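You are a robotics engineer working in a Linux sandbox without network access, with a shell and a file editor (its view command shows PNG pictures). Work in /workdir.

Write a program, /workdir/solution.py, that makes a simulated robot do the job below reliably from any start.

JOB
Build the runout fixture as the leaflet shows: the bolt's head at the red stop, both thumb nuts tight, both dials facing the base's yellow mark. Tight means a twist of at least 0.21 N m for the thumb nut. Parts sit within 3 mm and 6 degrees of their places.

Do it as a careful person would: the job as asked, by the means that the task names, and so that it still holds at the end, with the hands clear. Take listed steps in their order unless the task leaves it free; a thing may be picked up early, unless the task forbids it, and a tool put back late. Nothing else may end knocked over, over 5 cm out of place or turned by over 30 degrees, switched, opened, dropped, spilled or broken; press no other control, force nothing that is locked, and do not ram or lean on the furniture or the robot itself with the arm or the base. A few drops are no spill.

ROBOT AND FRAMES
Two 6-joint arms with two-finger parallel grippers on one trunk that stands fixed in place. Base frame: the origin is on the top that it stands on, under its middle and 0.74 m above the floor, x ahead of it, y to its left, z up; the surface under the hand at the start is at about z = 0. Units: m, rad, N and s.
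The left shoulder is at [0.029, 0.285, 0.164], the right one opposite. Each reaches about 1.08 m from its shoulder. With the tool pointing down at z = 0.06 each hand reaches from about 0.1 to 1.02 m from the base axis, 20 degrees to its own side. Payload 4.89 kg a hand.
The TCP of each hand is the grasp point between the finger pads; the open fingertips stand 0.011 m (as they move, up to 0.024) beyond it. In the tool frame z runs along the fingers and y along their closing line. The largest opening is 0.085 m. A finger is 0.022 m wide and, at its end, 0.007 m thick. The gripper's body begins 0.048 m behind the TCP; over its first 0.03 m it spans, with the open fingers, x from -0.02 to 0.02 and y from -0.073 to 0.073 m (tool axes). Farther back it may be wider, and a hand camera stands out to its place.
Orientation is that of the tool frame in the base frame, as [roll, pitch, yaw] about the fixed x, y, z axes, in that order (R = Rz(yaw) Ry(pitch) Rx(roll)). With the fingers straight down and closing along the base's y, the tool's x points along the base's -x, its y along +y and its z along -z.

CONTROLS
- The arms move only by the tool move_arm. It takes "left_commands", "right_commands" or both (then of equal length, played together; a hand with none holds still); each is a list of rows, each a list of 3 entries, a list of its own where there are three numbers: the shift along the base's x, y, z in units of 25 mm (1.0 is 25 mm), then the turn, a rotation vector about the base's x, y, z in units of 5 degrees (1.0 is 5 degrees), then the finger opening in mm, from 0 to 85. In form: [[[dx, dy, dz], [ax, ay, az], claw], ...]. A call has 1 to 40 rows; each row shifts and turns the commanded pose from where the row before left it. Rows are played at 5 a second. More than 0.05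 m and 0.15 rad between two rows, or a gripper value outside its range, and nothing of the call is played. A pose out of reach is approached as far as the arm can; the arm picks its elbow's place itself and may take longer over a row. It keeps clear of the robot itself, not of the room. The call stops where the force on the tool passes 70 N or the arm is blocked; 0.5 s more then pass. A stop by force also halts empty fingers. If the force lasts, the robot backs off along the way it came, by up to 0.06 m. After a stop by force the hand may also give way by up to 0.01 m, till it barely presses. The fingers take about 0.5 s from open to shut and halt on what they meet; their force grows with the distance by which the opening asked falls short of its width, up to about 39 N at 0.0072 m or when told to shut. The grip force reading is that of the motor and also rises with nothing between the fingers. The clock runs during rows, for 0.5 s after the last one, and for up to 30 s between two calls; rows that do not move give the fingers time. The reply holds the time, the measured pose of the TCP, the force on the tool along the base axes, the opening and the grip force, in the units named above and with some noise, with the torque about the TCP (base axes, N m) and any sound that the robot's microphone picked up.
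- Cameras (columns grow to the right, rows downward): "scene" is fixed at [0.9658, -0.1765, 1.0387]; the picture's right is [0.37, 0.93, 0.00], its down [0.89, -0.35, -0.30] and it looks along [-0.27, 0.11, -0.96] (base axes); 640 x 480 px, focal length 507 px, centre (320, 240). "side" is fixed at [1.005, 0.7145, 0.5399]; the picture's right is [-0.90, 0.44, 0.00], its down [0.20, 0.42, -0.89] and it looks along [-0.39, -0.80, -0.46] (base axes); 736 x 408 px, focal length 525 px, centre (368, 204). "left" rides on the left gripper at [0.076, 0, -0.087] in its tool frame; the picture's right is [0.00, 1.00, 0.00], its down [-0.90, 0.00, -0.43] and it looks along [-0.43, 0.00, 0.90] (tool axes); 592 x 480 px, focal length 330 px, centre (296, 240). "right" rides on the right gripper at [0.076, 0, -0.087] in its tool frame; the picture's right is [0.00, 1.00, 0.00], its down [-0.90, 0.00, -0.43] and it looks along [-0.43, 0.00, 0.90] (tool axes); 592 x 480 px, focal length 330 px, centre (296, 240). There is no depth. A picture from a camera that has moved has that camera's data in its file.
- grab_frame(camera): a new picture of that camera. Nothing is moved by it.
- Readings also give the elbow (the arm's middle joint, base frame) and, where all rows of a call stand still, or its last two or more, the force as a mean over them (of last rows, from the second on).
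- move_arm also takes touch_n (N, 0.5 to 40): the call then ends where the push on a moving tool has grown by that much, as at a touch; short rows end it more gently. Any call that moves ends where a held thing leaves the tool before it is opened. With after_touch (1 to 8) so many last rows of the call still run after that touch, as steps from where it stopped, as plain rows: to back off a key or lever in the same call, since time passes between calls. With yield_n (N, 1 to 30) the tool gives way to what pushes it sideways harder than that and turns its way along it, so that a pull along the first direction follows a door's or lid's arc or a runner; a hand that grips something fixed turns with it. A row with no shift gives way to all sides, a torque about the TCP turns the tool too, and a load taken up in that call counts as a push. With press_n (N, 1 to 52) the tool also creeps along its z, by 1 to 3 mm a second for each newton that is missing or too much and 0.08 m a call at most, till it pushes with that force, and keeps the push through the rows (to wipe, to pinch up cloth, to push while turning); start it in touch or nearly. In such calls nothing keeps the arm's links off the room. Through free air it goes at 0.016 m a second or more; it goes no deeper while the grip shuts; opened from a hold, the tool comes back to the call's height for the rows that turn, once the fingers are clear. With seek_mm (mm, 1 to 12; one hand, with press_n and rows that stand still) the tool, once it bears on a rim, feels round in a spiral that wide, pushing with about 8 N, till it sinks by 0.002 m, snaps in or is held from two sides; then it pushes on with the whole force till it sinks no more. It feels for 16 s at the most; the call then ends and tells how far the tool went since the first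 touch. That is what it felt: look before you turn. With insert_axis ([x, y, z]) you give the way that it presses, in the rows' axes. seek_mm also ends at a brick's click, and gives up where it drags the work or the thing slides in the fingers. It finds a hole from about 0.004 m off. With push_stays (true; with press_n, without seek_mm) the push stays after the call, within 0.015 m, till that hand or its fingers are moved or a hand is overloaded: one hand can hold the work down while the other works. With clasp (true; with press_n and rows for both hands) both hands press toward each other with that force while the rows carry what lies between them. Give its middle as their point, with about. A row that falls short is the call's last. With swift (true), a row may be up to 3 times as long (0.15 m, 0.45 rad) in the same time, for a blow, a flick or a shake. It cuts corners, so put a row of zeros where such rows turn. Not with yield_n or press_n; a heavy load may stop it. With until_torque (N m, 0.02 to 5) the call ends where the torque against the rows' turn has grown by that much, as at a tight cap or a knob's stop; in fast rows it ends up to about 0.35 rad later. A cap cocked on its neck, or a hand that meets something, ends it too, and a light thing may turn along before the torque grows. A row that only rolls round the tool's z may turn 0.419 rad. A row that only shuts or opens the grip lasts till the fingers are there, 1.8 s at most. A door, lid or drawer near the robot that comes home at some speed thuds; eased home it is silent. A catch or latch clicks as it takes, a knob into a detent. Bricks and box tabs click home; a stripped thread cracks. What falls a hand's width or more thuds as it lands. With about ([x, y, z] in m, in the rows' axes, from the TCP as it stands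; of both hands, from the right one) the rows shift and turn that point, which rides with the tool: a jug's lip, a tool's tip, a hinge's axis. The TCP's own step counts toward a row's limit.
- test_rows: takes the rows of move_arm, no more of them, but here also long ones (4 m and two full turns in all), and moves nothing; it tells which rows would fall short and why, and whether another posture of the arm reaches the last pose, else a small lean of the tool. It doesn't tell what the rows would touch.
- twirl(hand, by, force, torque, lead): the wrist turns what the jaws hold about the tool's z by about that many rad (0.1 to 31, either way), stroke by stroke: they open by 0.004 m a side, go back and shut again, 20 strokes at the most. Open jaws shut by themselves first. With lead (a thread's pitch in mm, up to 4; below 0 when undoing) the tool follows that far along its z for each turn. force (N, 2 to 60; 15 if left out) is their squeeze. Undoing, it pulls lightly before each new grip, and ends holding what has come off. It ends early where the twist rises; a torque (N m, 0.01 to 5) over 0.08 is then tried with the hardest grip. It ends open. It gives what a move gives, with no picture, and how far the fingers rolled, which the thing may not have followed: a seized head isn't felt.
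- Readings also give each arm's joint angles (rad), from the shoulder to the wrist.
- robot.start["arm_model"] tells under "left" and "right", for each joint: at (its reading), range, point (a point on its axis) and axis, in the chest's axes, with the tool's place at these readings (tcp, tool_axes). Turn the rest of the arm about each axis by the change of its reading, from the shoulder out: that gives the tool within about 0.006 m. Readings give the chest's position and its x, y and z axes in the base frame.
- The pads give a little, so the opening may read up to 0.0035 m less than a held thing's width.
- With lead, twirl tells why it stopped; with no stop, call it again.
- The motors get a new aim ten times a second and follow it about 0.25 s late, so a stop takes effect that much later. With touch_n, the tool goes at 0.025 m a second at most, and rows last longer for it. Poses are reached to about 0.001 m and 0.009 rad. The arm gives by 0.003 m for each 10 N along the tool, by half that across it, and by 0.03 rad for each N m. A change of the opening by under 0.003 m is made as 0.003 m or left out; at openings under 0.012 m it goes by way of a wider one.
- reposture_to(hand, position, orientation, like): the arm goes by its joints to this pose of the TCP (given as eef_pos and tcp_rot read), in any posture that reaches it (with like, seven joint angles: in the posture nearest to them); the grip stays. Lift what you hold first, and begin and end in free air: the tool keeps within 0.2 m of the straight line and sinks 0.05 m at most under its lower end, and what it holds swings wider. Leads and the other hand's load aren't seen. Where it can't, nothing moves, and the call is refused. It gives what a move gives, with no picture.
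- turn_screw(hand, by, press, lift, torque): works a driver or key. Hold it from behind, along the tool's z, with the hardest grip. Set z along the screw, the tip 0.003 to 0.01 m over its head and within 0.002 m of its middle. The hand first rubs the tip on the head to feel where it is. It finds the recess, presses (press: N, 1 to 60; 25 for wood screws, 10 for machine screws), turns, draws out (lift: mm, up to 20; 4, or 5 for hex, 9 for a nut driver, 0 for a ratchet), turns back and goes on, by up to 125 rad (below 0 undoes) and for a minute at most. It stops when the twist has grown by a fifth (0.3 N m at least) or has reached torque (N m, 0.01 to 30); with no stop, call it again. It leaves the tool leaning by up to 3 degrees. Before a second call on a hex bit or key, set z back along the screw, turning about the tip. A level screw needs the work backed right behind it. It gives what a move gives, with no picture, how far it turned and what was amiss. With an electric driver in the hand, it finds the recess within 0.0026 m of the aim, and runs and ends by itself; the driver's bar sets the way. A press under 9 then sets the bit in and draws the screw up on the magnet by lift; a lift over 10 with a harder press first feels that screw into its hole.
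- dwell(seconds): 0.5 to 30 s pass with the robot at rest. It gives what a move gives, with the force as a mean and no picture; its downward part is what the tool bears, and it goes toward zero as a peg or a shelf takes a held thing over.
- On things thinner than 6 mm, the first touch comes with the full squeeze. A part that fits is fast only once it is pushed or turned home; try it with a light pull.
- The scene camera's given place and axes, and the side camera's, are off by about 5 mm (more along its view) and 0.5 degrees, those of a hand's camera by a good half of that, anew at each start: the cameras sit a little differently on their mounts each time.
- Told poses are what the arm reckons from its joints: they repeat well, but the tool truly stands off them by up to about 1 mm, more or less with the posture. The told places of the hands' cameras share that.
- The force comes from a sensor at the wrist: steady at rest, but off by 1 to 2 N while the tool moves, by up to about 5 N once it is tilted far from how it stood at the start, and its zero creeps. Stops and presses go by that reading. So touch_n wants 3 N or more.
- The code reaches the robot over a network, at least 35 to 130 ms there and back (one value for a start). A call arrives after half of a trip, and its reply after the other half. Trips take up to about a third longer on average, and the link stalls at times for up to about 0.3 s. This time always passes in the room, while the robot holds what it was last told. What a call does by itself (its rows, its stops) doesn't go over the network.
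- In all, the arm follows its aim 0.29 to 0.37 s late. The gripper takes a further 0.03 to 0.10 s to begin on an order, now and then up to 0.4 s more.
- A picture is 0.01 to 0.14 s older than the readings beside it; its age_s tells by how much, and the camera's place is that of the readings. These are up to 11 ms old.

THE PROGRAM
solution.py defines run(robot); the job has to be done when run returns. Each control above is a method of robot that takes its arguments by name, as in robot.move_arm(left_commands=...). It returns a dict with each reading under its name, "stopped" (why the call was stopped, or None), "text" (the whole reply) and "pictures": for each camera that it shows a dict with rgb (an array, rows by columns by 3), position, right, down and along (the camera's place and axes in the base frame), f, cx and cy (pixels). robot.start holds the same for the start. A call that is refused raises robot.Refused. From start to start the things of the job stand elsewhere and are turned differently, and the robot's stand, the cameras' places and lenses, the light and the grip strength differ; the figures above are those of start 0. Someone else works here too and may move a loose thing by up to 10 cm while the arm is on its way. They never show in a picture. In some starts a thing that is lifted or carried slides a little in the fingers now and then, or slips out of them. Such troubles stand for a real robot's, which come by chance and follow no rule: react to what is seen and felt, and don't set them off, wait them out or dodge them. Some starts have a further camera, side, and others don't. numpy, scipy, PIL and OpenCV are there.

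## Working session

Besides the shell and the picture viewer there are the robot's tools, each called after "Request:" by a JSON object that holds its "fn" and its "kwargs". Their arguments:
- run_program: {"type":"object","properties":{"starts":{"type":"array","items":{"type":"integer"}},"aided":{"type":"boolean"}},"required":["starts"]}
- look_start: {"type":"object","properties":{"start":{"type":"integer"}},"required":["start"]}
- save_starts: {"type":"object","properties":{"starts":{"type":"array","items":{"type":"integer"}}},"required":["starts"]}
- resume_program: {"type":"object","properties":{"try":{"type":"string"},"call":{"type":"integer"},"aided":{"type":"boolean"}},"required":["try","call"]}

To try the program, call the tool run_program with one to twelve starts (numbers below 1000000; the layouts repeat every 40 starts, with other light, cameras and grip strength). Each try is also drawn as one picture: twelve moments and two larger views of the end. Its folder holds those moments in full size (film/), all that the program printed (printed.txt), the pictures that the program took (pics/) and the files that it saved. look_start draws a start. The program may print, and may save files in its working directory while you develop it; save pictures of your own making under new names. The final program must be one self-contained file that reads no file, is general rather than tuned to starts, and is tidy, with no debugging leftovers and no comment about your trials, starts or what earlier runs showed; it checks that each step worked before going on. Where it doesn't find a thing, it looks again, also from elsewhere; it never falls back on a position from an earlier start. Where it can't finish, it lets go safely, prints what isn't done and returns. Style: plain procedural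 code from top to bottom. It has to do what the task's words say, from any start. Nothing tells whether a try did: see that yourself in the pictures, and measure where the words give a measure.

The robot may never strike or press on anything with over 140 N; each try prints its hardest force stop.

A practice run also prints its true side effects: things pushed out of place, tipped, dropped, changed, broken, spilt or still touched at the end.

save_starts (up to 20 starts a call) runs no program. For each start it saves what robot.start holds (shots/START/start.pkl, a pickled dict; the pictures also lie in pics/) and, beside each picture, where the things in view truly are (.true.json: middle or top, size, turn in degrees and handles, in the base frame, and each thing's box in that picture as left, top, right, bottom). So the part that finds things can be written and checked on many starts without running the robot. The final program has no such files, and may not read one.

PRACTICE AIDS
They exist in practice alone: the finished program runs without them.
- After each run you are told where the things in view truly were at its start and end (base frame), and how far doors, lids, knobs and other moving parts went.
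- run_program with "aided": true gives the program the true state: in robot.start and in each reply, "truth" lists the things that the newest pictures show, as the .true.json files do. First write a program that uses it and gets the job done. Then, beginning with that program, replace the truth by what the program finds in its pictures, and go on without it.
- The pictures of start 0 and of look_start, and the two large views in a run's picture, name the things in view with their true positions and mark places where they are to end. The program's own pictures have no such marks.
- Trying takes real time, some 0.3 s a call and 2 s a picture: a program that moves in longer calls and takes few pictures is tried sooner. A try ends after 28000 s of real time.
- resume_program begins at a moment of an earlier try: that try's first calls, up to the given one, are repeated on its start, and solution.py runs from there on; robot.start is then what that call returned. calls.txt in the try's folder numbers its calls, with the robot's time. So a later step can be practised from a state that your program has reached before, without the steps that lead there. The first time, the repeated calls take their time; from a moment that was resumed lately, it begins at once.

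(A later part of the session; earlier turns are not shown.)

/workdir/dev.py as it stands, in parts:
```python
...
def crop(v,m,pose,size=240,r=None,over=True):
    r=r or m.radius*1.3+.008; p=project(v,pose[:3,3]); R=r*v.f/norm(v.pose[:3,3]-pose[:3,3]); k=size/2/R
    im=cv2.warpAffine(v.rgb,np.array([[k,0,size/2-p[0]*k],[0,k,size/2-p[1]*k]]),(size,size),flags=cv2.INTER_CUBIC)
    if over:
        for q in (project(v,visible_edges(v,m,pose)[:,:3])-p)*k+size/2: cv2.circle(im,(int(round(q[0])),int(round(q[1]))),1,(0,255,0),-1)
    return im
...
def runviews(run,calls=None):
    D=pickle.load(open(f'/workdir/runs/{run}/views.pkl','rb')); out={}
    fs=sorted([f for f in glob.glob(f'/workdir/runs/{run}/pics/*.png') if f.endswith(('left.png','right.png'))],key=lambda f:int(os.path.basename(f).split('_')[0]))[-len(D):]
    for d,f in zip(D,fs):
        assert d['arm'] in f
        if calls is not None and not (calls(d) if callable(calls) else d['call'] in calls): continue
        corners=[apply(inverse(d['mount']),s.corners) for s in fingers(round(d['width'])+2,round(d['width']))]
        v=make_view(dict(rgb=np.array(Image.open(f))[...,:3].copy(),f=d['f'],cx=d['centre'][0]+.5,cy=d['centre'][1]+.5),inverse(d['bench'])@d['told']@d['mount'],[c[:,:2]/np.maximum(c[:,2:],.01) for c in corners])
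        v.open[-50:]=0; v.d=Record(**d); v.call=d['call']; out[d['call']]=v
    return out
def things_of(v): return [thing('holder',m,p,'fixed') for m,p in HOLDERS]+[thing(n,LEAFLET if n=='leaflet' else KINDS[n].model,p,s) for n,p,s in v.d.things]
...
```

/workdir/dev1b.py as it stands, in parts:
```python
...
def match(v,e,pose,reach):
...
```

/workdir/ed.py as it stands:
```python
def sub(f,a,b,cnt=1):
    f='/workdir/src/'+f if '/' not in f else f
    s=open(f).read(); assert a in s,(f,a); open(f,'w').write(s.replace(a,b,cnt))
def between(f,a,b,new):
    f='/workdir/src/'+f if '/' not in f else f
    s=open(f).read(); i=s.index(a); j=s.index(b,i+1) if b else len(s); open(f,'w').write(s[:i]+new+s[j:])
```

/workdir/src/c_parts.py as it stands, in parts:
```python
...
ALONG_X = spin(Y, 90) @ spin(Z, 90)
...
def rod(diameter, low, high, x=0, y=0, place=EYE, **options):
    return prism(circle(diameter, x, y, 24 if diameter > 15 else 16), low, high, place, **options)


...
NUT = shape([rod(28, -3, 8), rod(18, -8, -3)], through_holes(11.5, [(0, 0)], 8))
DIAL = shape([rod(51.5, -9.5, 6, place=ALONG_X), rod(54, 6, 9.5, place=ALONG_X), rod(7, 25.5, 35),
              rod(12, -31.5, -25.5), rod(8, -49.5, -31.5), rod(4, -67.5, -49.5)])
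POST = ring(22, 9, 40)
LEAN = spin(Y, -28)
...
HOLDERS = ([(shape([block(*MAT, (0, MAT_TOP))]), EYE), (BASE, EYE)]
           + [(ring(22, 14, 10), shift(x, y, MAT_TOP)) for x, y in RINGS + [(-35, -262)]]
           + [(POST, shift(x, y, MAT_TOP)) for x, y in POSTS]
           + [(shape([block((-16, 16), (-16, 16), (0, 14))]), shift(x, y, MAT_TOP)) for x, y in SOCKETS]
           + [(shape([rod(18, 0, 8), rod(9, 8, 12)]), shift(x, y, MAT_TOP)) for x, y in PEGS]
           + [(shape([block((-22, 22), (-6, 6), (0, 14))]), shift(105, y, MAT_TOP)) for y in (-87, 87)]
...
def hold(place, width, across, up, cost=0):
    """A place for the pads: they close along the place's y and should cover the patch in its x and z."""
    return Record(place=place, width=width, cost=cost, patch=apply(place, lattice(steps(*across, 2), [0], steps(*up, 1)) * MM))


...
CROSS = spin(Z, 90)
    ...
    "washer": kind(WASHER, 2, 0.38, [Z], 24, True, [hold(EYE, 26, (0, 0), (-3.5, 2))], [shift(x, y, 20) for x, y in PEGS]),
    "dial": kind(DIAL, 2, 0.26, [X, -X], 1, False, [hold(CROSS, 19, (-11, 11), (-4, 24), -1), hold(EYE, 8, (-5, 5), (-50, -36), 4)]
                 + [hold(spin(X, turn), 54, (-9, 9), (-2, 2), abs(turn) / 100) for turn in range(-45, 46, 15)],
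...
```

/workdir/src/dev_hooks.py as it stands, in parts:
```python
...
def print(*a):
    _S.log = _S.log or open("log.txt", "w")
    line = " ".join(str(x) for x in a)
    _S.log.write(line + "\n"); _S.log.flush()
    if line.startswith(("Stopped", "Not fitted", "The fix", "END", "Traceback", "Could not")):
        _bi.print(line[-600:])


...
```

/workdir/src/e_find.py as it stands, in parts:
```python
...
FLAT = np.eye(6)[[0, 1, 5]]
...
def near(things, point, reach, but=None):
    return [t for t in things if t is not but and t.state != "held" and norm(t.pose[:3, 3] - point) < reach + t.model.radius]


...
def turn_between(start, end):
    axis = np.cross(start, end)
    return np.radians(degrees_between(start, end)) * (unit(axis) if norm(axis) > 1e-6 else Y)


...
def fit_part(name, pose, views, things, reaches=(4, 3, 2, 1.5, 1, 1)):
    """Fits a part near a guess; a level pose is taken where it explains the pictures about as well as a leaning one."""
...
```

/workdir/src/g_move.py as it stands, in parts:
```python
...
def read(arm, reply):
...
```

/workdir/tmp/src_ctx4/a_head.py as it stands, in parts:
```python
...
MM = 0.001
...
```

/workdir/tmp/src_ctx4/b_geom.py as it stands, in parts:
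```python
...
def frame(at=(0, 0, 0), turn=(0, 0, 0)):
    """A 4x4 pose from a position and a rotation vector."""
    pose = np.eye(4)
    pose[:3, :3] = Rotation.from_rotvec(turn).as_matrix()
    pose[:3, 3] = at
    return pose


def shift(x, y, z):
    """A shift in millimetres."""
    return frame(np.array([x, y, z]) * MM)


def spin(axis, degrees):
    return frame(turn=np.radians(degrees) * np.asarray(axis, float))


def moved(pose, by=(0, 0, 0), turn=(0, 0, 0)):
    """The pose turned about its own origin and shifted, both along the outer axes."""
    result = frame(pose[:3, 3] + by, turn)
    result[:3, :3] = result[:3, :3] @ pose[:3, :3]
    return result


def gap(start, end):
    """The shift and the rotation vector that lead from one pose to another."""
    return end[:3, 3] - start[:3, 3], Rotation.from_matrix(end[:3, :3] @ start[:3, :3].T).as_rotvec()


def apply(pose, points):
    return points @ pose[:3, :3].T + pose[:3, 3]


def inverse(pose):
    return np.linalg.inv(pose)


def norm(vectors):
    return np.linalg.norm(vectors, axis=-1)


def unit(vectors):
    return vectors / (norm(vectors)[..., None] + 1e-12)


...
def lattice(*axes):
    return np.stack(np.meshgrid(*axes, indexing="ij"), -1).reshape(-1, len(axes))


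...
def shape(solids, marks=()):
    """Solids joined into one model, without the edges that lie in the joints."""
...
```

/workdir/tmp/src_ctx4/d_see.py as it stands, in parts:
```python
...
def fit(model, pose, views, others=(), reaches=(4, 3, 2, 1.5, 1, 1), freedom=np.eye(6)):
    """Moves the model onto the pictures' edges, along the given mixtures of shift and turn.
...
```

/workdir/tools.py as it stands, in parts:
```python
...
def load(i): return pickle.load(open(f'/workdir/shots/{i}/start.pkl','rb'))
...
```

View /workdir/tmp/a.png

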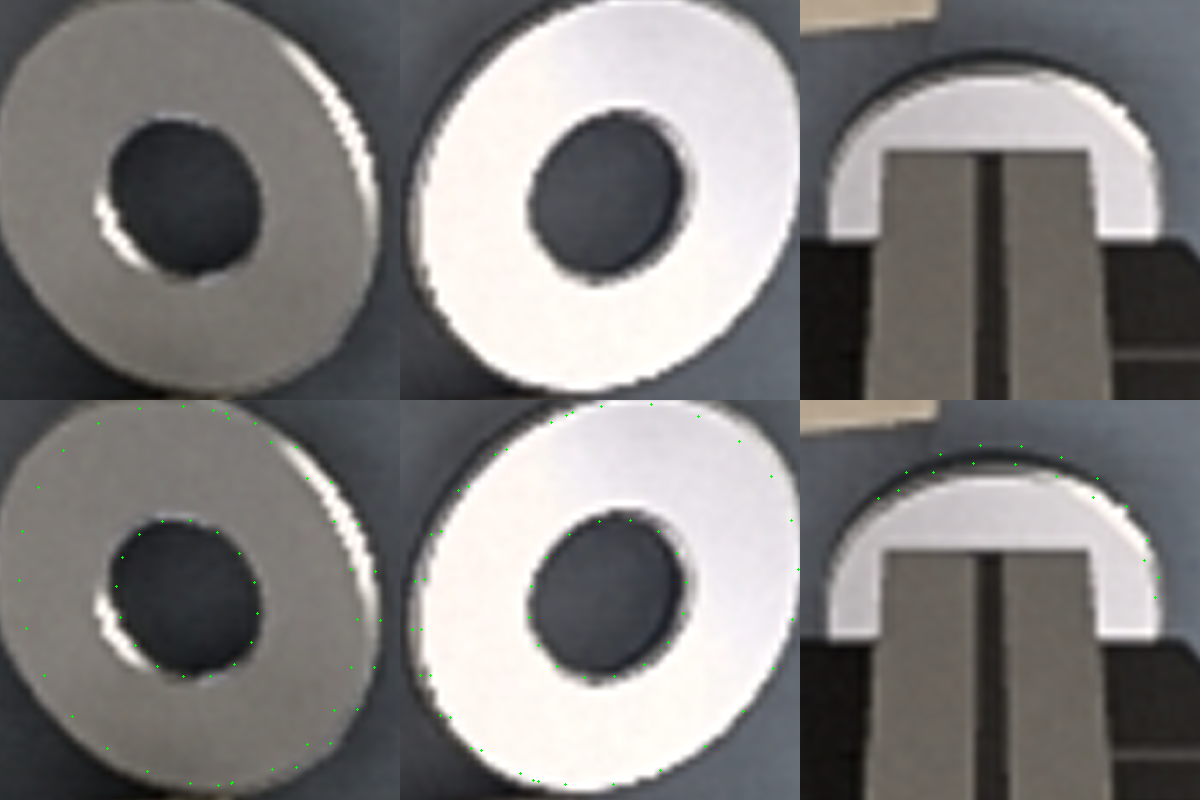

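```bash
cd /workdir && cat > mkset.py <<'E'
"""collect locate triples of the given runs -> tmp/locs.pkl (cropped views are rebuilt on demand)"""
from dev import *
import re
out=[]
for run in sys.argv[1:]:
    D={d['call']:d for d in pickle.load(open(f'runs/{run}/views.pkl','rb'))}
    for l in open(f'runs/{run}/log.txt'):
        m=re.match(r'\s*#(\d+) t\d+ located (\w+) at\[(.*?)\].* s([\d.]+)',l)
        if m:
            c=int(m[1]); at=np.array(m[3].split(),float)*MM; cs=sorted(k for k in D if k<=c)[-3:]
            d=D[cs[-1]]; cand=[(n,p) for n,p,s in d['things'] if n==m[2]]; p=min(cand,key=lambda t:norm(t[1][:3,3]-at))[1]
            T=d['truth']; T=T['things'] if isinstance(T,dict) else T
            B=frame(np.round(d['bench'][:3,3]/.025)*.025)
            tr=[(apply(inverse(B),np.array(t['centre'])),t['tilt'],t['yaw']) for t in T if m[2] in t['name'].replace('gauge bridge','bridge') and 'centre' in t]
            tr=[t for t in tr if norm(t[0]-at)<.03]
            out.append(dict(run=run,calls=cs,name=m[2],pose=p,at=at,score=float(m[4]),truth=min(tr,key=lambda t:norm(t[0]-at)) if tr else None))
pickle.dump(out,open('tmp/locs.pkl','wb'))
import collections; print(collections.Counter(o['name'] for o in out))
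for i,o in enumerate(out):
    if o['name'] in('dial',): print(i,o['run'][4:],o['calls'][-1],o['at']*1000,o['pose'][2,:3].round(2),o['score'],o['truth'] and (o['truth'][0]*1000,o['truth'][1]))
E
python mkset.py 019_start{0,2,4,8,14,19}
```

```text
Counter({'dial': 63, 'dowel': 30, 'vee': 28, 'nut': 28, 'riser': 21, 'column': 20, 'washer': 19, 'stop': 16, 'bridge': 14, 'bolt': 7})
1 start0 83 [230.8 201.4  13.2] [ 1.  -0.1 -0.2] 0.41 (array([218., 192.,  19.]), 102)
2 start0 90 [231.  201.5  13.3] [ 1.  -0.1 -0.2] 0.43 (array([218., 192.,  19.]), 102)
3 start0 108 [-15.8 224.6  81.5] [-0. -0.  1.] 0.47 (array([-15., 224.,  65.]), 0)
5 start0 114 [166.9 327.   19.5] [ 1.  0. -0.] 0.46 None
33 start0 568 [-14.9 224.5  81.5] [-0. -0.  1.] 0.46 (array([-15., 224.,  65.]), 0)
34 start0 586 [-15.2 315.   81.5] [-0.  0.  1.] 0.48 None
38 start0 625 [  0.8 -33.1 142.6] [0. 0. 1.] 0.5 (array([ -0., -33., 127.]), 0)
39 start0 631 [  0.5  32.9 142.4] [0. 0. 1.] 0.49 None
40 start2 83 [-43.3 287.1  19.5] [ 1. -0. -0.] 0.46 (array([-58., 281.,  20.]), 90)
41 start2 102 [ 78.1 383.1  14.2] [-1.  -0.2  0. ] 0.51 None
63 start4 83 [-65.3 364.6  19.5] [1.  0.2 0.1] 0.42 (array([-75., 354.,  20.]), 90)
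64 start4 83 [-69.4 323.7  30.7] [-0.8  0.4  0.4] 0.47 None
65 start4 103 [-64.2 369.3  13.7] [ 1. -0. -0.] 0.33 (array([-74., 357.,  21.]), 105)
66 start4 120 [ 53.3 314.4  15.5] [ 1.  0. -0.] 0.41 (array([ 44., 328.,  20.]), 90)
67 start4 126 [ 53.7 314.7  15.6] [ 1.  -0.  -0.1] 0.41 (array([ 44., 328.,  20.]), 90)
94 start4 502 [-15.  224.4  81.5] [-0.  0.  1.] 0.45 (array([-15., 224.,  65.]), 0)
95 start4 522 [-13.6 315.   80.7] [0. 0. 1.] 0.47 None
99 start4 560 [  0.4 -33.7 142.4] [0. 0. 1.] 0.49 (array([ -0., -34., 127.]), 0)
100 start4 566 [  0.5  32.4 142.3] [0. 0. 1.] 0.5 None
101 start8 83 [-88.8 314.2  13.9] [ 0.9  0.2 -0.2] 0.46 (array([-77., 305.,  19.]), 102)
104 start8 101 [132.9 318.   16.5] [1. 0. 0.] 0.39 (array([133., 302.,  20.]), 90)
105 start8 121 [ 92.4 433.9   9.5] [-1. -0.  0.] 0.46 None
132 start8 479 [-14.9 223.8  80.6] [0. 0. 1.] 0.41 (array([-15., 224.,  65.]), 0)
133 start8 497 [173.1 109.7  17.7] [ 1. -0.  0.] 0.45 (array([165.,  96.,  20.]), 90)
134 start8 523 [175.7 112.4  18.1] [ 1.  0. -0.] 0.48 (array([168.,  99.,  20.]), 90)
135 start8 542 [-14.4 225.4  81.5] [-0. -0.  1.] 0.39 (array([-15., 224.,  65.]), 0)
136 start8 560 [173.1 110.   17.1] [1. 0. 0.] 0.46 (array([165.,  97.,  20.]), 90)
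137 start8 578 [-14.5 224.5  81.5] [-0. -0.  1.] 0.37 (array([-15., 224.,  65.]), 0)
138 start8 596 [173.1 109.1  19.5] [ 1. -0.  0.] 0.45 (array([165.,  96.,  20.]), 90)
139 start8 614 [-15.  225.   81.5] [-0. -0.  1.] 0.39 (array([-16., 224.,  65.]), 0)
140 start8 632 [171.8 110.   18.2] [ 1. -0.  0.] 0.45 (array([164.,  96.,  20.]), 90)
141 start8 651 [-14.1 224.9  81.5] [-0.  0.  1.] 0.37 (array([-15., 224.,  65.]), 0)
142 start8 669 [173.1 108.2  17.8] [ 1. -0.  0.] 0.47 (array([165.,  95.,  20.]), 90)
143 start8 688 [-14.  224.8  81.5] [-0. -0.  1.] 0.36 (array([-15., 224.,  65.]), 0)
144 start8 706 [172.9 110.   17.9] [ 1. -0. -0.] 0.46 (array([165.,  96.,  20.]), 90)
145 start8 724 [-15.1 224.7  81.5] [-0. -0.  1.] 0.37 (array([-16., 224.,  65.]), 0)
146 start8 742 [173.8 108.6  17.5] [ 1. -0.  0.] 0.46 (array([166.,  95.,  20.]), 90)
147 start8 761 [-15.  224.5  81.5] [-0.  0.  1.] 0.38 (array([-15., 224.,  65.]), 0)
148 start8 779 [173.  108.5  17.9] [ 1. -0.  0.] 0.46 (array([165.,  95.,  20.]), 90)
149 start8 798 [-14.6 225.1  81.5] [-0.  0.  1.] 0.39 (array([-15., 224.,  65.]), 0)
150 start8 818 [173.2 110.   18.3] [ 1. -0. -0.] 0.46 (array([165.,  96.,  20.]), 90)
151 start8 837 [-14.9 225.2  81.5] [-0. -0.  1.] 0.36 (array([-15., 224.,  65.]), 0)
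152 start8 855 [172.7 108.4  18. ] [ 1. -0. -0.] 0.46 (array([165.,  95.,  20.]), 90)
153 start8 876 [-12.6 224.5  81.5] [ 0. -0.  1.] 0.1 None
154 start8 896 [-15.9  30.7 104.4] [-0.7  0.6  0.5] 0.17 None
155 start8 964 [-14.2 314.4  80.2] [ 0. -0.  1.] 0.46 None
156 start8 964 [-19.  257.   33.9] [ 0.5  0.5 -0.7] 0.24 (array([-28., 249.,  47.]), 131)
169 start14 83 [114.4 260.2  28.4] [-0.9  0.3  0.2] 0.43 (array([117., 245.,  24.]), 75)
170 start14 101 [ 52.4 420.7   9.5] [-1. -0.  0.] 0.45 (array([ 46., 406.,  10.]), 90)
171 start14 123 [-21.6 313.7  84.3] [-0.  0.  1.] 0.1 None
172 start14 142 [  1.2 347.1  36. ] [-0.6 -0.6 -0.6] 0.42 None
174 start14 162 [133.4 318.5  19.5] [-1.  0. -0.] 0.44 None
175 start14 184 [-18.9 313.8  74.6] [ 0.  -0.1  1. ] 0.06 None
176 start14 203 [-113.5  269.3    9.5] [ 1.  0. -0.] 0.45 (array([-120.,  284.,   10.]), 90)
178 start14 223 [133.1 319.   17. ] [ 1. -0. -0.] 0.42 None
179 start14 241 [-17.8 315.   94. ] [-0.  0.  1.] 0.17 None
210 start19 84 [196.2 120.   19.5] [ 1. -0.  0.] 0.39 (array([184., 130.,  20.]), 90)
212 start19 104 [ 62.8 320.2  30.8] [-0.9 -0.5  0. ] 0.43 None
214 start19 128 [ 63.6 321.   30.9] [-0.9 -0.5  0. ] 0.47 None
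239 start19 550 [-15.5 225.1  80.5] [-0.  0.  1.] 0.46 (array([-15., 225.,  65.]), 0)
240 start19 568 [-14.8 315.2  81.5] [0. 0. 1.] 0.47 None
244 start19 606 [  0.  -33.2 142.8] [0. 0. 1.] 0.49 (array([ -0., -33., 127.]), 0)
245 start19 612 [  0.4  33.3 141.9] [0. 0. 1.] 0.49 None
```

```bash
cd /workdir && cat > t26.py <<'E'
from dev import *
L=pickle.load(open('tmp/locs.pkl','rb'))
def load(i):
    o=L[i]; V=runviews(o['run'],set(o['calls'])); vs=list(V.values())
    for v in vs: v.slopes=[s.astype(np.float32) for s in v.slopes]
    T=things_of(vs[0]); part=min([t for t in T if t.name==o['name']],key=lambda t:norm(t.pose[:3,3]-o['at']))
    T=[t for t in T if t is not part]; pose,_=fit_part(o['name'],part.pose,vs,T,(6,4,3,2,1.5,1,1))
    return vs,[t for t in near(T,pose[:3,3],.08) if t.model is not HOLDERS[0][0]],pose
def dial(p):
    return shape([rod(p['dc'],-9.5,p['x0'],place=ALONG_X),rod(p['db'],p['x0'],p['x1'],place=ALONG_X),rod(p['dz'],p['x1'],p['x2'],place=ALONG_X),rod(p['df'],p['x2'],p['x3'],place=ALONG_X),
      rod(p['dcap'],25.5,p['top'],y=p['sx']*0,x=p['sx']),rod(p['dcol'],p['col'],-25.5,x=p['sx']),rod(8,p['stem'],p['col'],x=p['sx']),rod(4,p['tip'],p['stem'],x=p['sx'])])
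if __name__=='__main__':
  S=[]
  for i,z in [(5,19.5),(40,19.5),(66,19.5),(136,19.5),(176,9.5),(210,19.5),(105,9.5),(170,9.5),(174,19.5),(33,81.5),(34,81.5),(38,143.5),(95,81.5),(100,143.5),(135,81.5),(240,81.5)]:
    vs,T,pose=load(i); up=pose[:3,2] if z>50 else pose[:3,0]*np.sign(pose[2,0])
    pose=moved(pose,turn=turn_between(up,Z)); pose[2,3]=z*MM; S.append([vs,T,pose])
  p=dict(dc=49.5,x0=-8.5,db=52,x1=5.5,dz=54.4,x2=8.3,df=50,x3=9.5,dcap=7,top=35,dcol=12,col=-31.5,stem=-49.5,tip=-67.5,sx=0)
  def score(p,keep=False):
    m=dial(p); out=[]
    for s in S:
        q,sc=fit(m,s[2],s[0],s[1],(1.5,1,.8),FLAT); out.append(sc)
        if keep: s[2]=q
    return np.mean(out)
  best=score(p,1); best=score(p,1); print(best)
  for step in (1,.5):
    for k in p:
        for d in (step,-step):
            while True:
                q=dict(p); q[k]+=d
                if not(-9.5<q['x0']<q['x1']<q['x2']<q['x3']): break
                s=score(q)
                if s>best+1e-4: best,p=s,q
                else: break
    best=score(p,1); print(step,round(best,3),p,flush=True)
E
time python t26.py
```

```text
0.38700065914986437
1 0.428 {'dc': 49.5, 'x0': -8.5, 'db': 52, 'x1': 5.5, 'dz': 53.4, 'x2': 8.3, 'df': 52, 'x3': 9.5, 'dcap': 7, 'top': 35, 'dcol': 12, 'col': -31.5, 'stem': -48.5, 'tip': -66.5, 'sx': -1}
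0.5 0.438 {'dc': 49.5, 'x0': -8.5, 'db': 52, 'x1': 5.5, 'dz': 53.9, 'x2': 8.3, 'df': 52, 'x3': 9.5, 'dcap': 7, 'top': 35, 'dcol': 12, 'col': -31.0, 'stem': -48.5, 'tip': -67.0, 'sx': -0.5}
real	0m50.133s
user	0m49.596s
sys	0m0.430s
```

```bash
cd /workdir && python - <<'E'
from dev import *
V=runviews('019_start14',{109,228,167,88}); V.update({1000+k:v for k,v in runviews('019_start0',{576,594}).items()})
ims=[]
for c,v in V.items():
    pose=v.pose@inverse(v.d.grip@v.d.mount); ims.append(crop(v,DIAL,pose,600,r=.042,over=False))
Image.fromarray(np.vstack([np.hstack(ims[:3]),np.hstack(ims[3:])])).save('tmp/a.png'); print(list(V))
E
```

```text
[88, 109, 167, 228, 1576, 1594]
```

View /workdir/tmp/a.png

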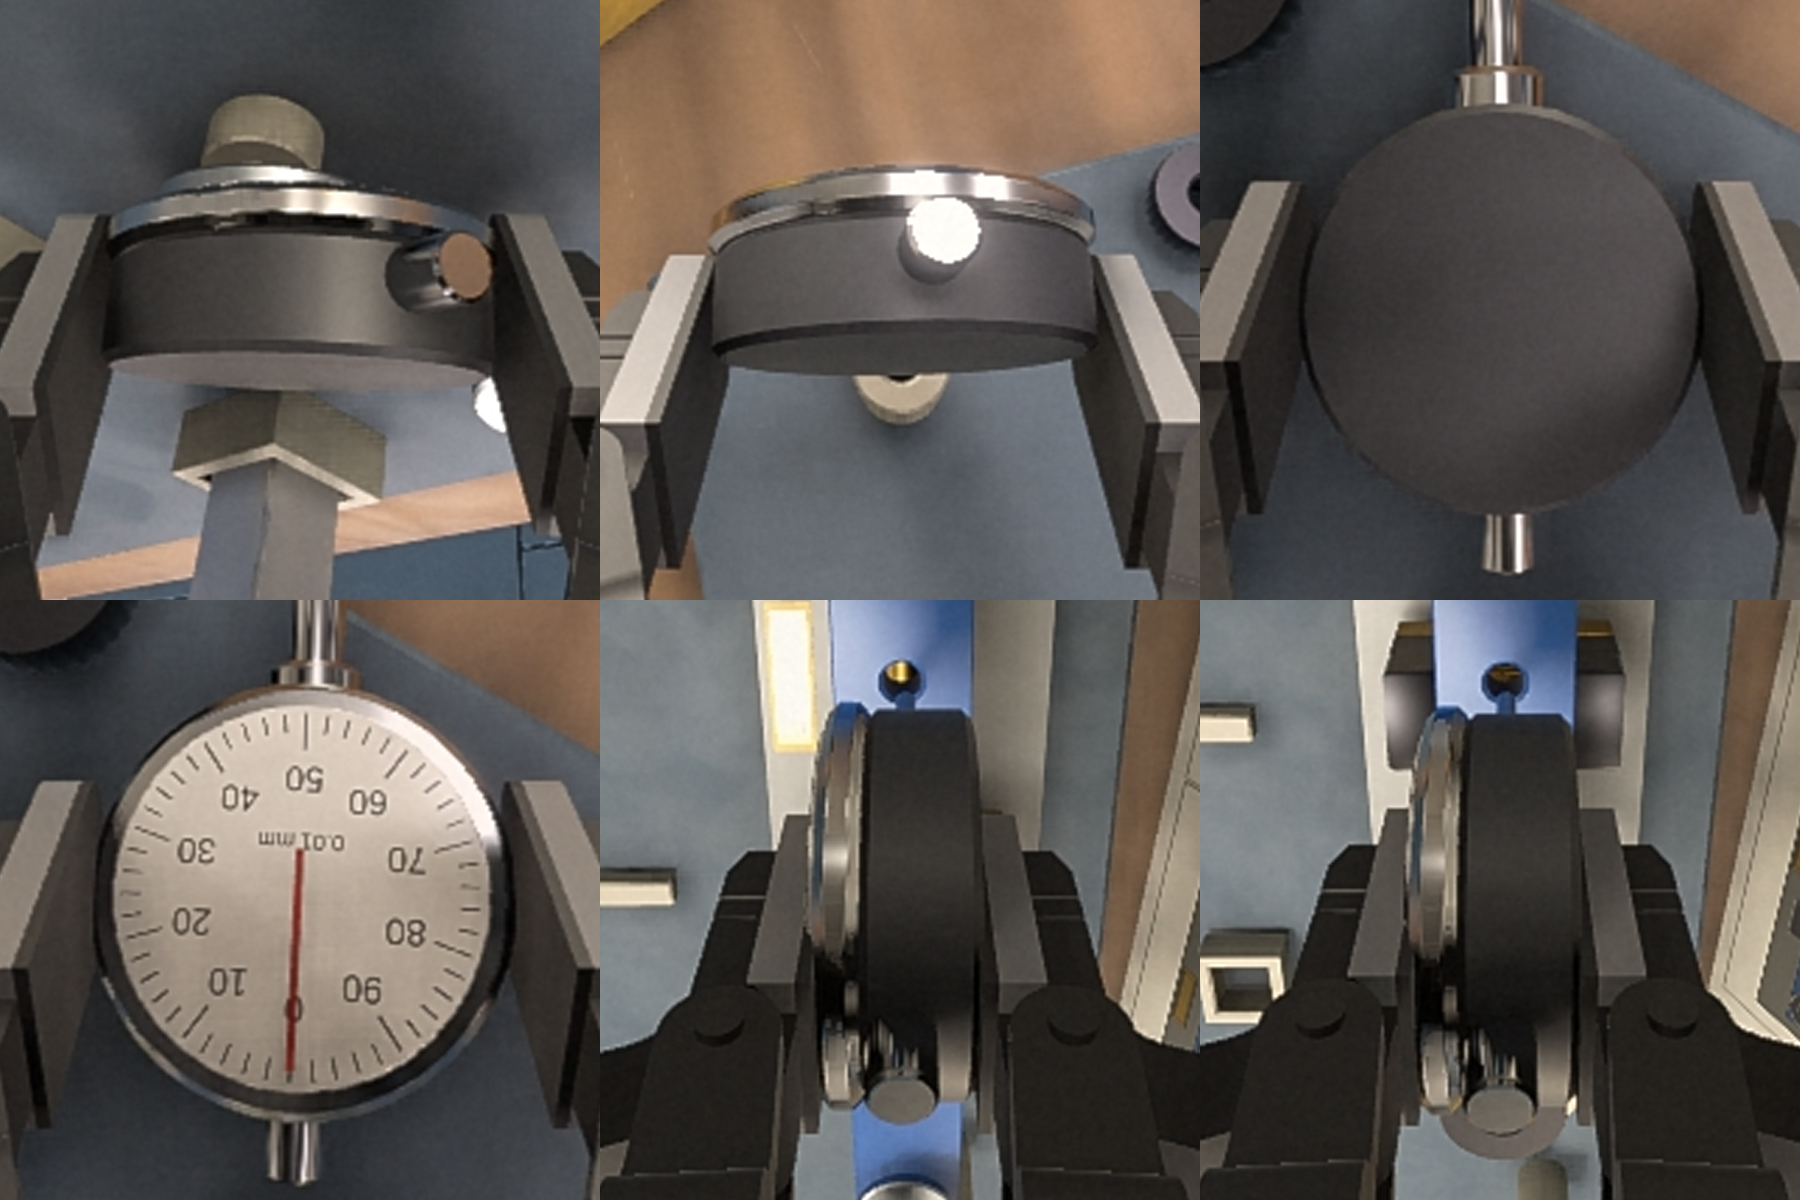

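```bash
cd /workdir && python - <<'E'
import re
s=open('t26.py').read()
s=s.replace("p=dict(dc=49.5,x0=-8.5,db=52,x1=5.5,dz=54.4,x2=8.3,df=50,x3=9.5,dcap=7,top=35,dcol=12,col=-31.5,stem=-49.5,tip=-67.5,sx=0)","p=dict(dc=49.5,x0=-8.3,db=52,x1=5.5,dz=54,x2=8.3,df=float(sys.argv[1]),x3=float(sys.argv[2]),dcap=7,top=35,dcol=12,col=-31,stem=-48.5,tip=-67,sx=-.5)")
s=s.replace("for step in (1,.5):","for step in (.5,.25):")
open('t26.py','w').write(s)
E
(python t26.py 48.5 10 > tmp/o1.txt & python t26.py 49.5 10.5 > tmp/o2.txt; wait; cat tmp/o1.txt tmp/o2.txt)
```

```text
0.41404324564409006
0.5 0.441 {'dc': 50.0, 'x0': -8.3, 'db': 52, 'x1': 5.5, 'dz': 54, 'x2': 8.3, 'df': 47.5, 'x3': 10.0, 'dcap': 7, 'top': 35, 'dcol': 11.5, 'col': -31, 'stem': -48.5, 'tip': -67, 'sx': -0.5}
0.25 0.449 {'dc': 49.75, 'x0': -8.55, 'db': 51.75, 'x1': 5.5, 'dz': 53.75, 'x2': 8.3, 'df': 47.25, 'x3': 10.25, 'dcap': 7, 'top': 35, 'dcol': 11.5, 'col': -31, 'stem': -48.75, 'tip': -67, 'sx': -0.5}
0.4016632987401553
0.5 0.432 {'dc': 49.5, 'x0': -8.3, 'db': 52, 'x1': 5.5, 'dz': 54, 'x2': 8.3, 'df': 52.0, 'x3': 9.5, 'dcap': 7, 'top': 35, 'dcol': 12, 'col': -31, 'stem': -48.5, 'tip': -67, 'sx': -0.5}
0.25 0.438 {'dc': 49.75, 'x0': -8.55, 'db': 51.75, 'x1': 5.5, 'dz': 53.75, 'x2': 8.3, 'df': 51.75, 'x3': 9.5, 'dcap': 7, 'top': 35, 'dcol': 12, 'col': -31, 'stem': -48.5, 'tip': -67, 'sx': -0.5}
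```

```bash
cd /workdir && python - <<'E'
from ed import *
between('c_parts.py','DIAL = shape(','POST = ring','''DIAL = shape([rod(*step, place=ALONG_X) for step in ((49.7, -9, -8), (51.8, -8, 6), (53.8, 6, 8.8), (47.3, 8.8, 10.6))]
             + [rod(7, 25.5, 35), rod(11.6, -31, -25.5), rod(8, -48.7, -31), rod(4, -67, -48.7)])
''')
sub('c_parts.py','hold(CROSS, 19, (-11, 11), (-4, 24), -1)','hold(shift(0.6, 0, 0) @ CROSS, 19, (-11, 11), (-4, 24), -1)')
E
cat > t27.py <<'E'
from dev import *
def inhand(view,held):
    free=np.eye(6)[[0,2,3,4,5]]
    guesses=[shift(x,0,z)@held@spin(X,r) for x,z,r in lattice((-4,0,4),(0,4,8),(-8,0,8))]
    out=sorted((fit(DIAL,g,[view],freedom=free) for g in guesses),key=lambda f:-f[1])
    return out
for run in sys.argv[1:]:
    V=runviews(run,lambda d:d['load']=='dial'); last=None
    for c,v in V.items():
        if last is None or c-last>6: held=inverse(v.d.grip); ref=None; print()
        last=c
        wp=v.pose.copy(); v.pose=v.d.mount; t=time.time(); out=inhand(v,held); p,s=out[0]
        tip=lambda q:apply(q,np.array([0,0,-.067]))
        B=(ref if ref is not None else held); R=B[:3,:3]
        alt=[(round(s2,2),(R.T@(tip(q)-tip(p))*1000).round(1)) for q,s2 in out if norm(tip(q)-tip(p))>2*MM][:1]
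        print(run[4:],c,'w',round(v.d.width),'s%.2f'%s,'centre',R.T@(p[:3,3]-B[:3,3])*1000,'tip',R.T@(tip(p)-tip(B))*1000,'rot',np.degrees(R.T@gap(B,p)[1]),'alt',alt,'ray',(R.T@unit(B[:3,3]-v.pose[:3,3])).round(1),'%.1fs'%(time.time()-t))
        if ref is None: ref=p
E
python t27.py 019_start{14,0,2,4,19} | grep .; python t27.py 019_start8 | grep . | awk 'NR<14||NR>52'
```

```text
start14 88 w 54 s0.58 centre [-0.9  0.1  0.2] tip [-1.4  0.3  0.2] rot [ 0.2  0.4 -2.5] alt [(np.float64(0.56), array([ 0.4, 10.7,  0.9]))] ray [ 0.1 -0.5 -0.9] 0.3s
start14 91 w 54 s0.60 centre [ 0.1 -0.1 -0.2] tip [ 0.1 -2.3 -0.1] rot [-1.9 -0.   0.1] alt [(np.float64(0.6), array([-0. , 12.5,  0.7]))] ray [ 0.2 -0.5 -0.9] 0.3s
start14 106 w 54 s0.41 centre [-0.9 -0.   0.2] tip [-0.9  1.6  0.3] rot [1.4 0.  0.3] alt [(np.float64(0.38), array([-0.2,  7.1,  1. ]))] ray [ 0.2 -0.  -1. ] 0.3s
start14 109 w 53 s0.57 centre [ 2.2 -0.  -1.1] tip [ 2.8  7.5 -0.7] rot [ 6.4 -0.6  1.1] alt [(np.float64(0.53), array([  0.3, -17.4,   0.3]))] ray [ 0.2 -0.  -1. ] 0.3s
start14 111 w 53 s0.57 centre [ 2.2 -0.  -1.1] tip [ 2.8  7.4 -0.6] rot [ 6.4 -0.6  1.1] alt [(np.float64(0.53), array([  0.3, -17.6,   0.3]))] ray [ 0.2 -0.  -1. ] 0.4s
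start14 147 w 52 s0.48 centre [-0.4 -0.2 -0.9] tip [ 0.1  0.  -0.9] rot [ 0.2 -0.4  1.1] alt [(np.float64(0.43), array([0.2, 8.5, 0.6]))] ray [0.5 0.2 0.8] 0.4s
start14 150 w 50 s0.42 centre [6.3 0.  0.6] tip [9.5 0.8 0.7] rot [ 0.6 -2.7 -0.4] alt [(np.float64(0.37), array([-0.2,  8.2,  0.5]))] ray [0.6 0.2 0.8] 0.3s
start14 152 w 50 s0.42 centre [6.3 0.  0.5] tip [ 9.3 -0.2  0.6] rot [-0.2 -2.5 -0.4] alt [(np.float64(0.38), array([-0.1, -8.8,  0.6]))] ray [0.6 0.2 0.8] 0.3s
start14 167 w 54 s0.40 centre [-0.6  0.  -0.6] tip [-1.4  0.6 -0.6] rot [ 0.5  0.7 -0.2] alt [(np.float64(0.36), array([0.4, 8.4, 0.6]))] ray [1.  0.  0.1] 0.3s
start14 170 w 53 s0.47 centre [ 1.  -0.  -0.5] tip [ 4.4 -1.7 -0.4] rot [-1.3 -3.  -6.1] alt [(np.float64(0.46), array([ 0.3, -7.9,  0.4]))] ray [1.  0.  0.2] 0.3s
start14 172 w 53 s0.47 centre [ 0.8 -0.  -0.6] tip [ 3.6 -1.  -0.5] rot [-0.7 -2.4 -6.6] alt [(np.float64(0.46), array([-2.5, -8.6,  0.5]))] ray [1.  0.  0.2] 0.3s
start14 208 w 52 s0.51 centre [-0.9 -0.   0.2] tip [-1.8 -0.4  0.2] rot [-0.3  0.8 -0.1] alt [(np.float64(0.42), array([  0.6, -10. ,   0.5]))] ray [-0.8 -0.2  0.6] 0.3s
start14 211 w 52 s0.47 centre [-7.3  0.  -0.2] tip [-5.5  0.5 -0.2] rot [ 0.4 -1.6 -0.1] alt [(np.float64(0.4), array([  0.4, -10.1,   0.5]))] ray [-0.8 -0.2  0.6] 0.3s
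start14 213 w 52 s0.47 centre [-7.3 -0.  -0.1] tip [-5.6  0.5 -0.1] rot [ 0.4 -1.5 -0.1] alt [(np.float64(0.41), array([  0.3, -10. ,   0.5]))] ray [-0.8 -0.2  0.6] 0.3s
start14 228 w 54 s0.50 centre [ 1.4  0.  -0.6] tip [-2.6 -1.2 -0.5] rot [-1.1  3.4 -1.1] alt [(np.float64(0.46), array([-0.4, -7.8,  0.7]))] ray [-1. -0.  0.] 0.3s
start14 231 w 54 s0.50 centre [ 0.5  0.  -0.1] tip [ 0.9  0.5 -0.1] rot [ 0.4 -0.4 -0.4] alt [(np.float64(0.49), array([ 0.5, -9.3,  0.5]))] ray [-1.  -0.  -0.1] 0.2s
start0 95 w 54 s0.51 centre [ 0.7  0.  -1.9] tip [ 0.6  0.2 -1.9] rot [0.2 0.1 1.8] alt [(np.float64(0.45), array([-4.7, -9.9,  1.1]))] ray [-1.  0.  0.] 0.2s
start0 98 w 54 s0.54 centre [-0.8  0.  -0.9] tip [-0.8  0.  -0.9] rot [-0.  -0.  -2.5] alt [(np.float64(0.45), array([ 3.3, -9.6,  0.6]))] ray [-1.  0.  0.] 0.2s
start0 119 w 52 s0.62 centre [ 0.8 -0.  -0.1] tip [ 1.3 -0.7 -0.1] rot [-0.6 -0.5 -0.2] alt [(np.float64(0.58), array([-0. , -9.8,  0.8]))] ray [-0.3 -0.3 -0.9] 0.3s
start0 122 w 52 s0.61 centre [-0.2 -0.2 -0.6] tip [-0.3  0.4 -0.6] rot [0.5 0.1 0.1] alt [(np.float64(0.56), array([ 0.1, -9.8,  0.9]))] ray [-0.3 -0.3 -0.9] 0.3s
start0 573 w 19 s0.45 centre [-0.  -0.2 -0.4] tip [ 0.9 -0.3 -0.4] rot [-0.1 -0.8 -1.4] alt [(np.float64(0.42), array([-0.1,  4.3,  0. ]))] ray [ 0.   0.6 -0.8] 0.2s
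start0 576 w 19 s0.48 centre [ 0.  -0.1  0.5] tip [ 0.  12.4  1.7] rot [10.8 -0.   0.1] alt [(np.float64(0.47), array([ -0. , -12.1,  -1.3]))] ray [-0.   0.6 -0.8] 0.2s
start0 591 w 19 s0.47 centre [ 0.   0.5 -0.4] tip [ 0.4  0.2 -0.4] rot [-0.3 -0.4 -0.6] alt [(np.float64(0.44), array([ 0.1, 11.5,  1.1]))] ray [ 0.   0.6 -0.8] 0.2s
start0 594 w 19 s0.46 centre [ 0.  -0.2  0.4] tip [0.2 0.4 0.4] rot [ 0.5 -0.1  0.1] alt [(np.float64(0.43), array([ 0.3, 12.7,  1.7]))] ray [ 0.   0.6 -0.8] 0.2s
start2 88 w 52 s0.58 centre [-0.2  0.2 -0.8] tip [-0.6  0.9 -0.8] rot [0.6 0.3 2.5] alt [(np.float64(0.44), array([-1.8,  7.6,  0.7]))] ray [-1. -0. -0.] 0.3s
start2 91 w 52 s0.54 centre [-1.8  0.2 -0.5] tip [-1.5 -0.2 -0.5] rot [-0.4 -0.3 -1.4] alt [(np.float64(0.43), array([3.4, 9.1, 1. ]))] ray [-1.  0. -0.] 0.2s
start2 107 w 52 s0.57 centre [-1.5 -0.   0. ] tip [-0.7  1.5  0. ] rot [ 1.2 -0.7  2.5] alt [(np.float64(0.57), array([  0.5, -10.8,   0.6]))] ray [ 0.2  0.7 -0.7] 0.3s
start2 111 w 52 s0.65 centre [ 0.  -0.3  0.3] tip [0.5 1.3 0.4] rot [ 1.4 -0.5 -0.1] alt [(np.float64(0.64), array([-0. , -8.8,  0.5]))] ray [ 0.2  0.7 -0.7] 0.3s
start4 88 w 53 s0.42 centre [-1.2 -0.1 -0.1] tip [-2.1  0.2 -0.1] rot [0.2 0.8 1.7] alt [(np.float64(0.42), array([ 0.6, -7.8,  0.3]))] ray [ 0.9 -0.3 -0.3] 0.3s
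start4 91 w 53 s0.48 centre [-0.6  0.3  0.3] tip [ 1.5 -0.4  0.3] rot [-0.6 -1.8  0.5] alt [(np.float64(0.48), array([-0.2, -9.1,  0.7]))] ray [ 0.9 -0.3 -0.3] 0.4s
start4 108 w 56 s0.26 centre [-3.2 -2.2  3.9] tip [-4.6 -2.4  3.9] rot [-0.2  1.2 -5.6] alt [(np.float64(0.24), array([ 2.9, -0.4,  0.2]))] ray [-0.8 -0.3  0.6] 0.3s
start4 111 w 56 s0.25 centre [ 0.3  0.4 -0.6] tip [ 1.3  9.2 -0. ] rot [ 7.5 -0.9  1.2] alt [(np.float64(0.24), array([ -7.2, -11.2,   1.6]))] ray [-0.7 -0.4  0.5] 0.3s
start4 131 w 54 s0.48 centre [ 2.3  0.  -0.7] tip [-1.4 -0.5 -0.6] rot [-0.4  3.2  1.7] alt [(np.float64(0.41), array([ 1.1, -8.3,  0.6]))] ray [-1.  -0.   0.2] 0.3s
start4 134 w 54 s0.53 centre [ 0.2 -0.  -0. ] tip [ 0.3 -1.4 -0. ] rot [-1.2 -0.1 -1.3] alt [(np.float64(0.45), array([ 0.2, -7.3,  0.3]))] ray [-1.   0.   0.1] 0.2s
start4 507 w 19 s0.43 centre [-0.  -0.  -0.1] tip [ 1.   0.5 -0.1] rot [ 0.5 -0.8 -0.5] alt [(np.float64(0.4), array([ 0. , 10.6,  1.2]))] ray [-0.   0.6 -0.8] 0.3s
start4 510 w 19 s0.44 centre [-0.1  0.4 -6. ] tip [-0.5 11.9 -5. ] rot [9.9 0.3 0. ] alt [(np.float64(0.43), array([  0.3, -12.7,  -0.2]))] ray [-0.   0.6 -0.8] 0.2s
start4 512 w 19 s0.43 centre [-0.1  0.1 -5.3] tip [-0.3 -0.9 -5.3] rot [-0.9  0.2  0.2] alt [(np.float64(0.43), array([0.4, 2.5, 2.4]))] ray [-0.   0.6 -0.8] 0.2s
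start4 527 w 19 s0.46 centre [-0.  -0.5  0.8] tip [ 0.3 -0.2  0.8] rot [ 0.3 -0.3 -0.2] alt [(np.float64(0.44), array([ 0.2,  4. , -0.1]))] ray [-0.   0.6 -0.8] 0.2s
start4 530 w 19 s0.45 centre [-0.   0.4 -0.6] tip [ 0.  -0.1 -0.6] rot [-0.4 -0.   0. ] alt [(np.float64(0.41), array([ 0.1, 11.6,  1.4]))] ray [-0.   0.6 -0.8] 0.2s
start19 89 w 54 s0.45 centre [-2.  -0.1 -0.1] tip [-1.8 -0.2 -0.1] rot [-0.1 -0.2  1.6] alt [(np.float64(0.39), array([-2.7, -8.4,  0.8]))] ray [-1.  0.  0.] 0.2s
start19 92 w 54 s0.51 centre [ 1.1 -0.1 -0.1] tip [ 0.4 -0.7 -0.1] rot [-0.6  0.7 -1.6] alt [(np.float64(0.41), array([-3.6, -9.1,  1.1]))] ray [-1.  0.  0.] 0.2s
start19 133 w 51 s0.51 centre [-1.7 -0.4  1.4] tip [-2.4  0.   1.4] rot [0.3 0.6 2.9] alt [(np.float64(0.46), array([ 1.8,  1.2, -5.6]))] ray [ 0.4  0.2 -0.9] 0.3s
start19 136 w 51 s0.47 centre [ 0.1  0.1 -0.2] tip [ 0.5  0.1 -0.2] rot [ 0.1 -0.3  0.2] alt [(np.float64(0.41), array([ 2.3,  1. , -6.4]))] ray [ 0.4  0.2 -0.9] 0.3s
start19 555 w 19 s0.46 centre [-0.  -0.1  0.6] tip [ 0.3 -0.4  0.6] rot [-0.2 -0.3 -0.3] alt [(np.float64(0.44), array([ 0.2, 13.1,  1.3]))] ray [-0.   0.6 -0.8] 0.2s
start19 558 w 19 s0.49 centre [ 0.  -0.1  0.2] tip [0.1 0.3 0.2] rot [ 0.3 -0.1  0. ] alt [(np.float64(0.46), array([-0.1, 14.8,  1.6]))] ray [-0.   0.6 -0.8] 0.2s
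start19 573 w 19 s0.49 centre [-0.  -0.3 -0.3] tip [ 0.6 -0.5 -0.3] rot [-0.2 -0.5 -0.3] alt [(np.float64(0.47), array([-0.2, 14.9,  1.2]))] ray [-0.   0.6 -0.8] 0.2s
start19 576 w 19 s0.50 centre [0.  0.  0.1] tip [-0.1  0.3  0.1] rot [0.2 0.1 0. ] alt [(np.float64(0.46), array([ 0. , 14.6,  1.1]))] ray [-0.   0.6 -0.8] 0.2s
start8 88 w 54 s0.50 centre [1.6 0.  0.2] tip [2.  0.4 0.2] rot [ 0.4 -0.4  0.4] alt [(np.float64(0.37), array([-5.2, -0.5, -0.4]))] ray [-0.9 -0.  -0.5] 0.2s
start8 91 w 54 s0.48 centre [ 0.1 -0.   0.1] tip [-0.1 -0.6  0.1] rot [-0.5  0.1 -0.1] alt [(np.float64(0.44), array([0.1, 9.4, 0.5]))] ray [-0.9 -0.  -0.5] 0.2s
start8 106 w 54 s0.54 centre [3.6 0.  1. ] tip [ 4.9 -0.4  1. ] rot [-0.3 -1.  -1.3] alt [(np.float64(0.49), array([ -0.4, -10. ,   0.6]))] ray [-0.3 -0.  -0.9] 0.2s
start8 109 w 54 s0.54 centre [-0.6 -0.  -1. ] tip [-0.9  0.1 -1. ] rot [0.1 0.3 0.1] alt [(np.float64(0.48), array([ 0.1, 11. ,  1.1]))] ray [-0.3 -0.  -0.9] 0.2s
start8 126 w 54 s0.55 centre [-0.5  0.  -1.4] tip [ 0.2 -0.4 -1.4] rot [-0.4 -0.6 -1.2] alt [(np.float64(0.46), array([-0. , -9.1,  0.7]))] ray [ 1.  -0.  -0.1] 0.2s
start8 129 w 54 s0.54 centre [ 0.3  0.  -0.2] tip [ 1.   0.  -0.2] rot [ 0.  -0.6  1. ] alt [(np.float64(0.42), array([1.3, 9.3, 0.8]))] ray [ 1.   0.  -0.1] 0.2s
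start8 131 w 54 s0.52 centre [-0.5 -0.  -0.2] tip [ 0.7  0.  -0.2] rot [ 0.  -0.9  1.4] alt [(np.float64(0.43), array([ 1.6, 11. ,  1.1]))] ray [ 1.   0.  -0.1] 0.2s
start8 484 w 54 s0.55 centre [-1.6  0.   0.9] tip [-3.4 -0.5  1. ] rot [-0.4  1.5 -0.1] alt [(np.float64(0.47), array([ 0.1, -8. ,  0.3]))] ray [-0.2 -0.  -1. ] 0.2s
start8 487 w 54 s0.54 centre [-0.   0.  -0.6] tip [ 0.4  0.8 -0.6] rot [ 0.7 -0.4 -0.2] alt [(np.float64(0.5), array([0. , 8.8, 1.1]))] ray [-0.2 -0.  -1. ] 0.2s
start8 502 w 54 s0.56 centre [2.2 0.  0.3] tip [ 3.2 -0.6  0.3] rot [-0.5 -0.8  0.2] alt [(np.float64(0.52), array([-0.1,  7.3,  0.3]))] ray [-0.3 -0.  -0.9] 0.2s
start8 528 w 54 s0.59 centre [2.  0.  0.1] tip [ 3.4 -1.3  0.1] rot [-1.1 -1.3  0.2] alt [(np.float64(0.55), array([-0. , 10.1,  0.4]))] ray [-0.2 -0.  -1. ] 0.2s
start8 531 w 54 s0.52 centre [-0.3  0.  -0.5] tip [-0.8  1.3 -0.5] rot [1.1 0.5 0.1] alt [(np.float64(0.46), array([ 0.1, -7.5,  0.1]))] ray [-0.2  0.  -1. ] 0.2s
start8 547 w 54 s0.49 centre [ 0.1  0.  -0.1] tip [ 0.6  0.9 -0.1] rot [ 0.7 -0.4 -0.1] alt [(np.float64(0.48), array([-0. , -9.8,  0.6]))] ray [-0.2 -0.  -1. ] 0.2s
```

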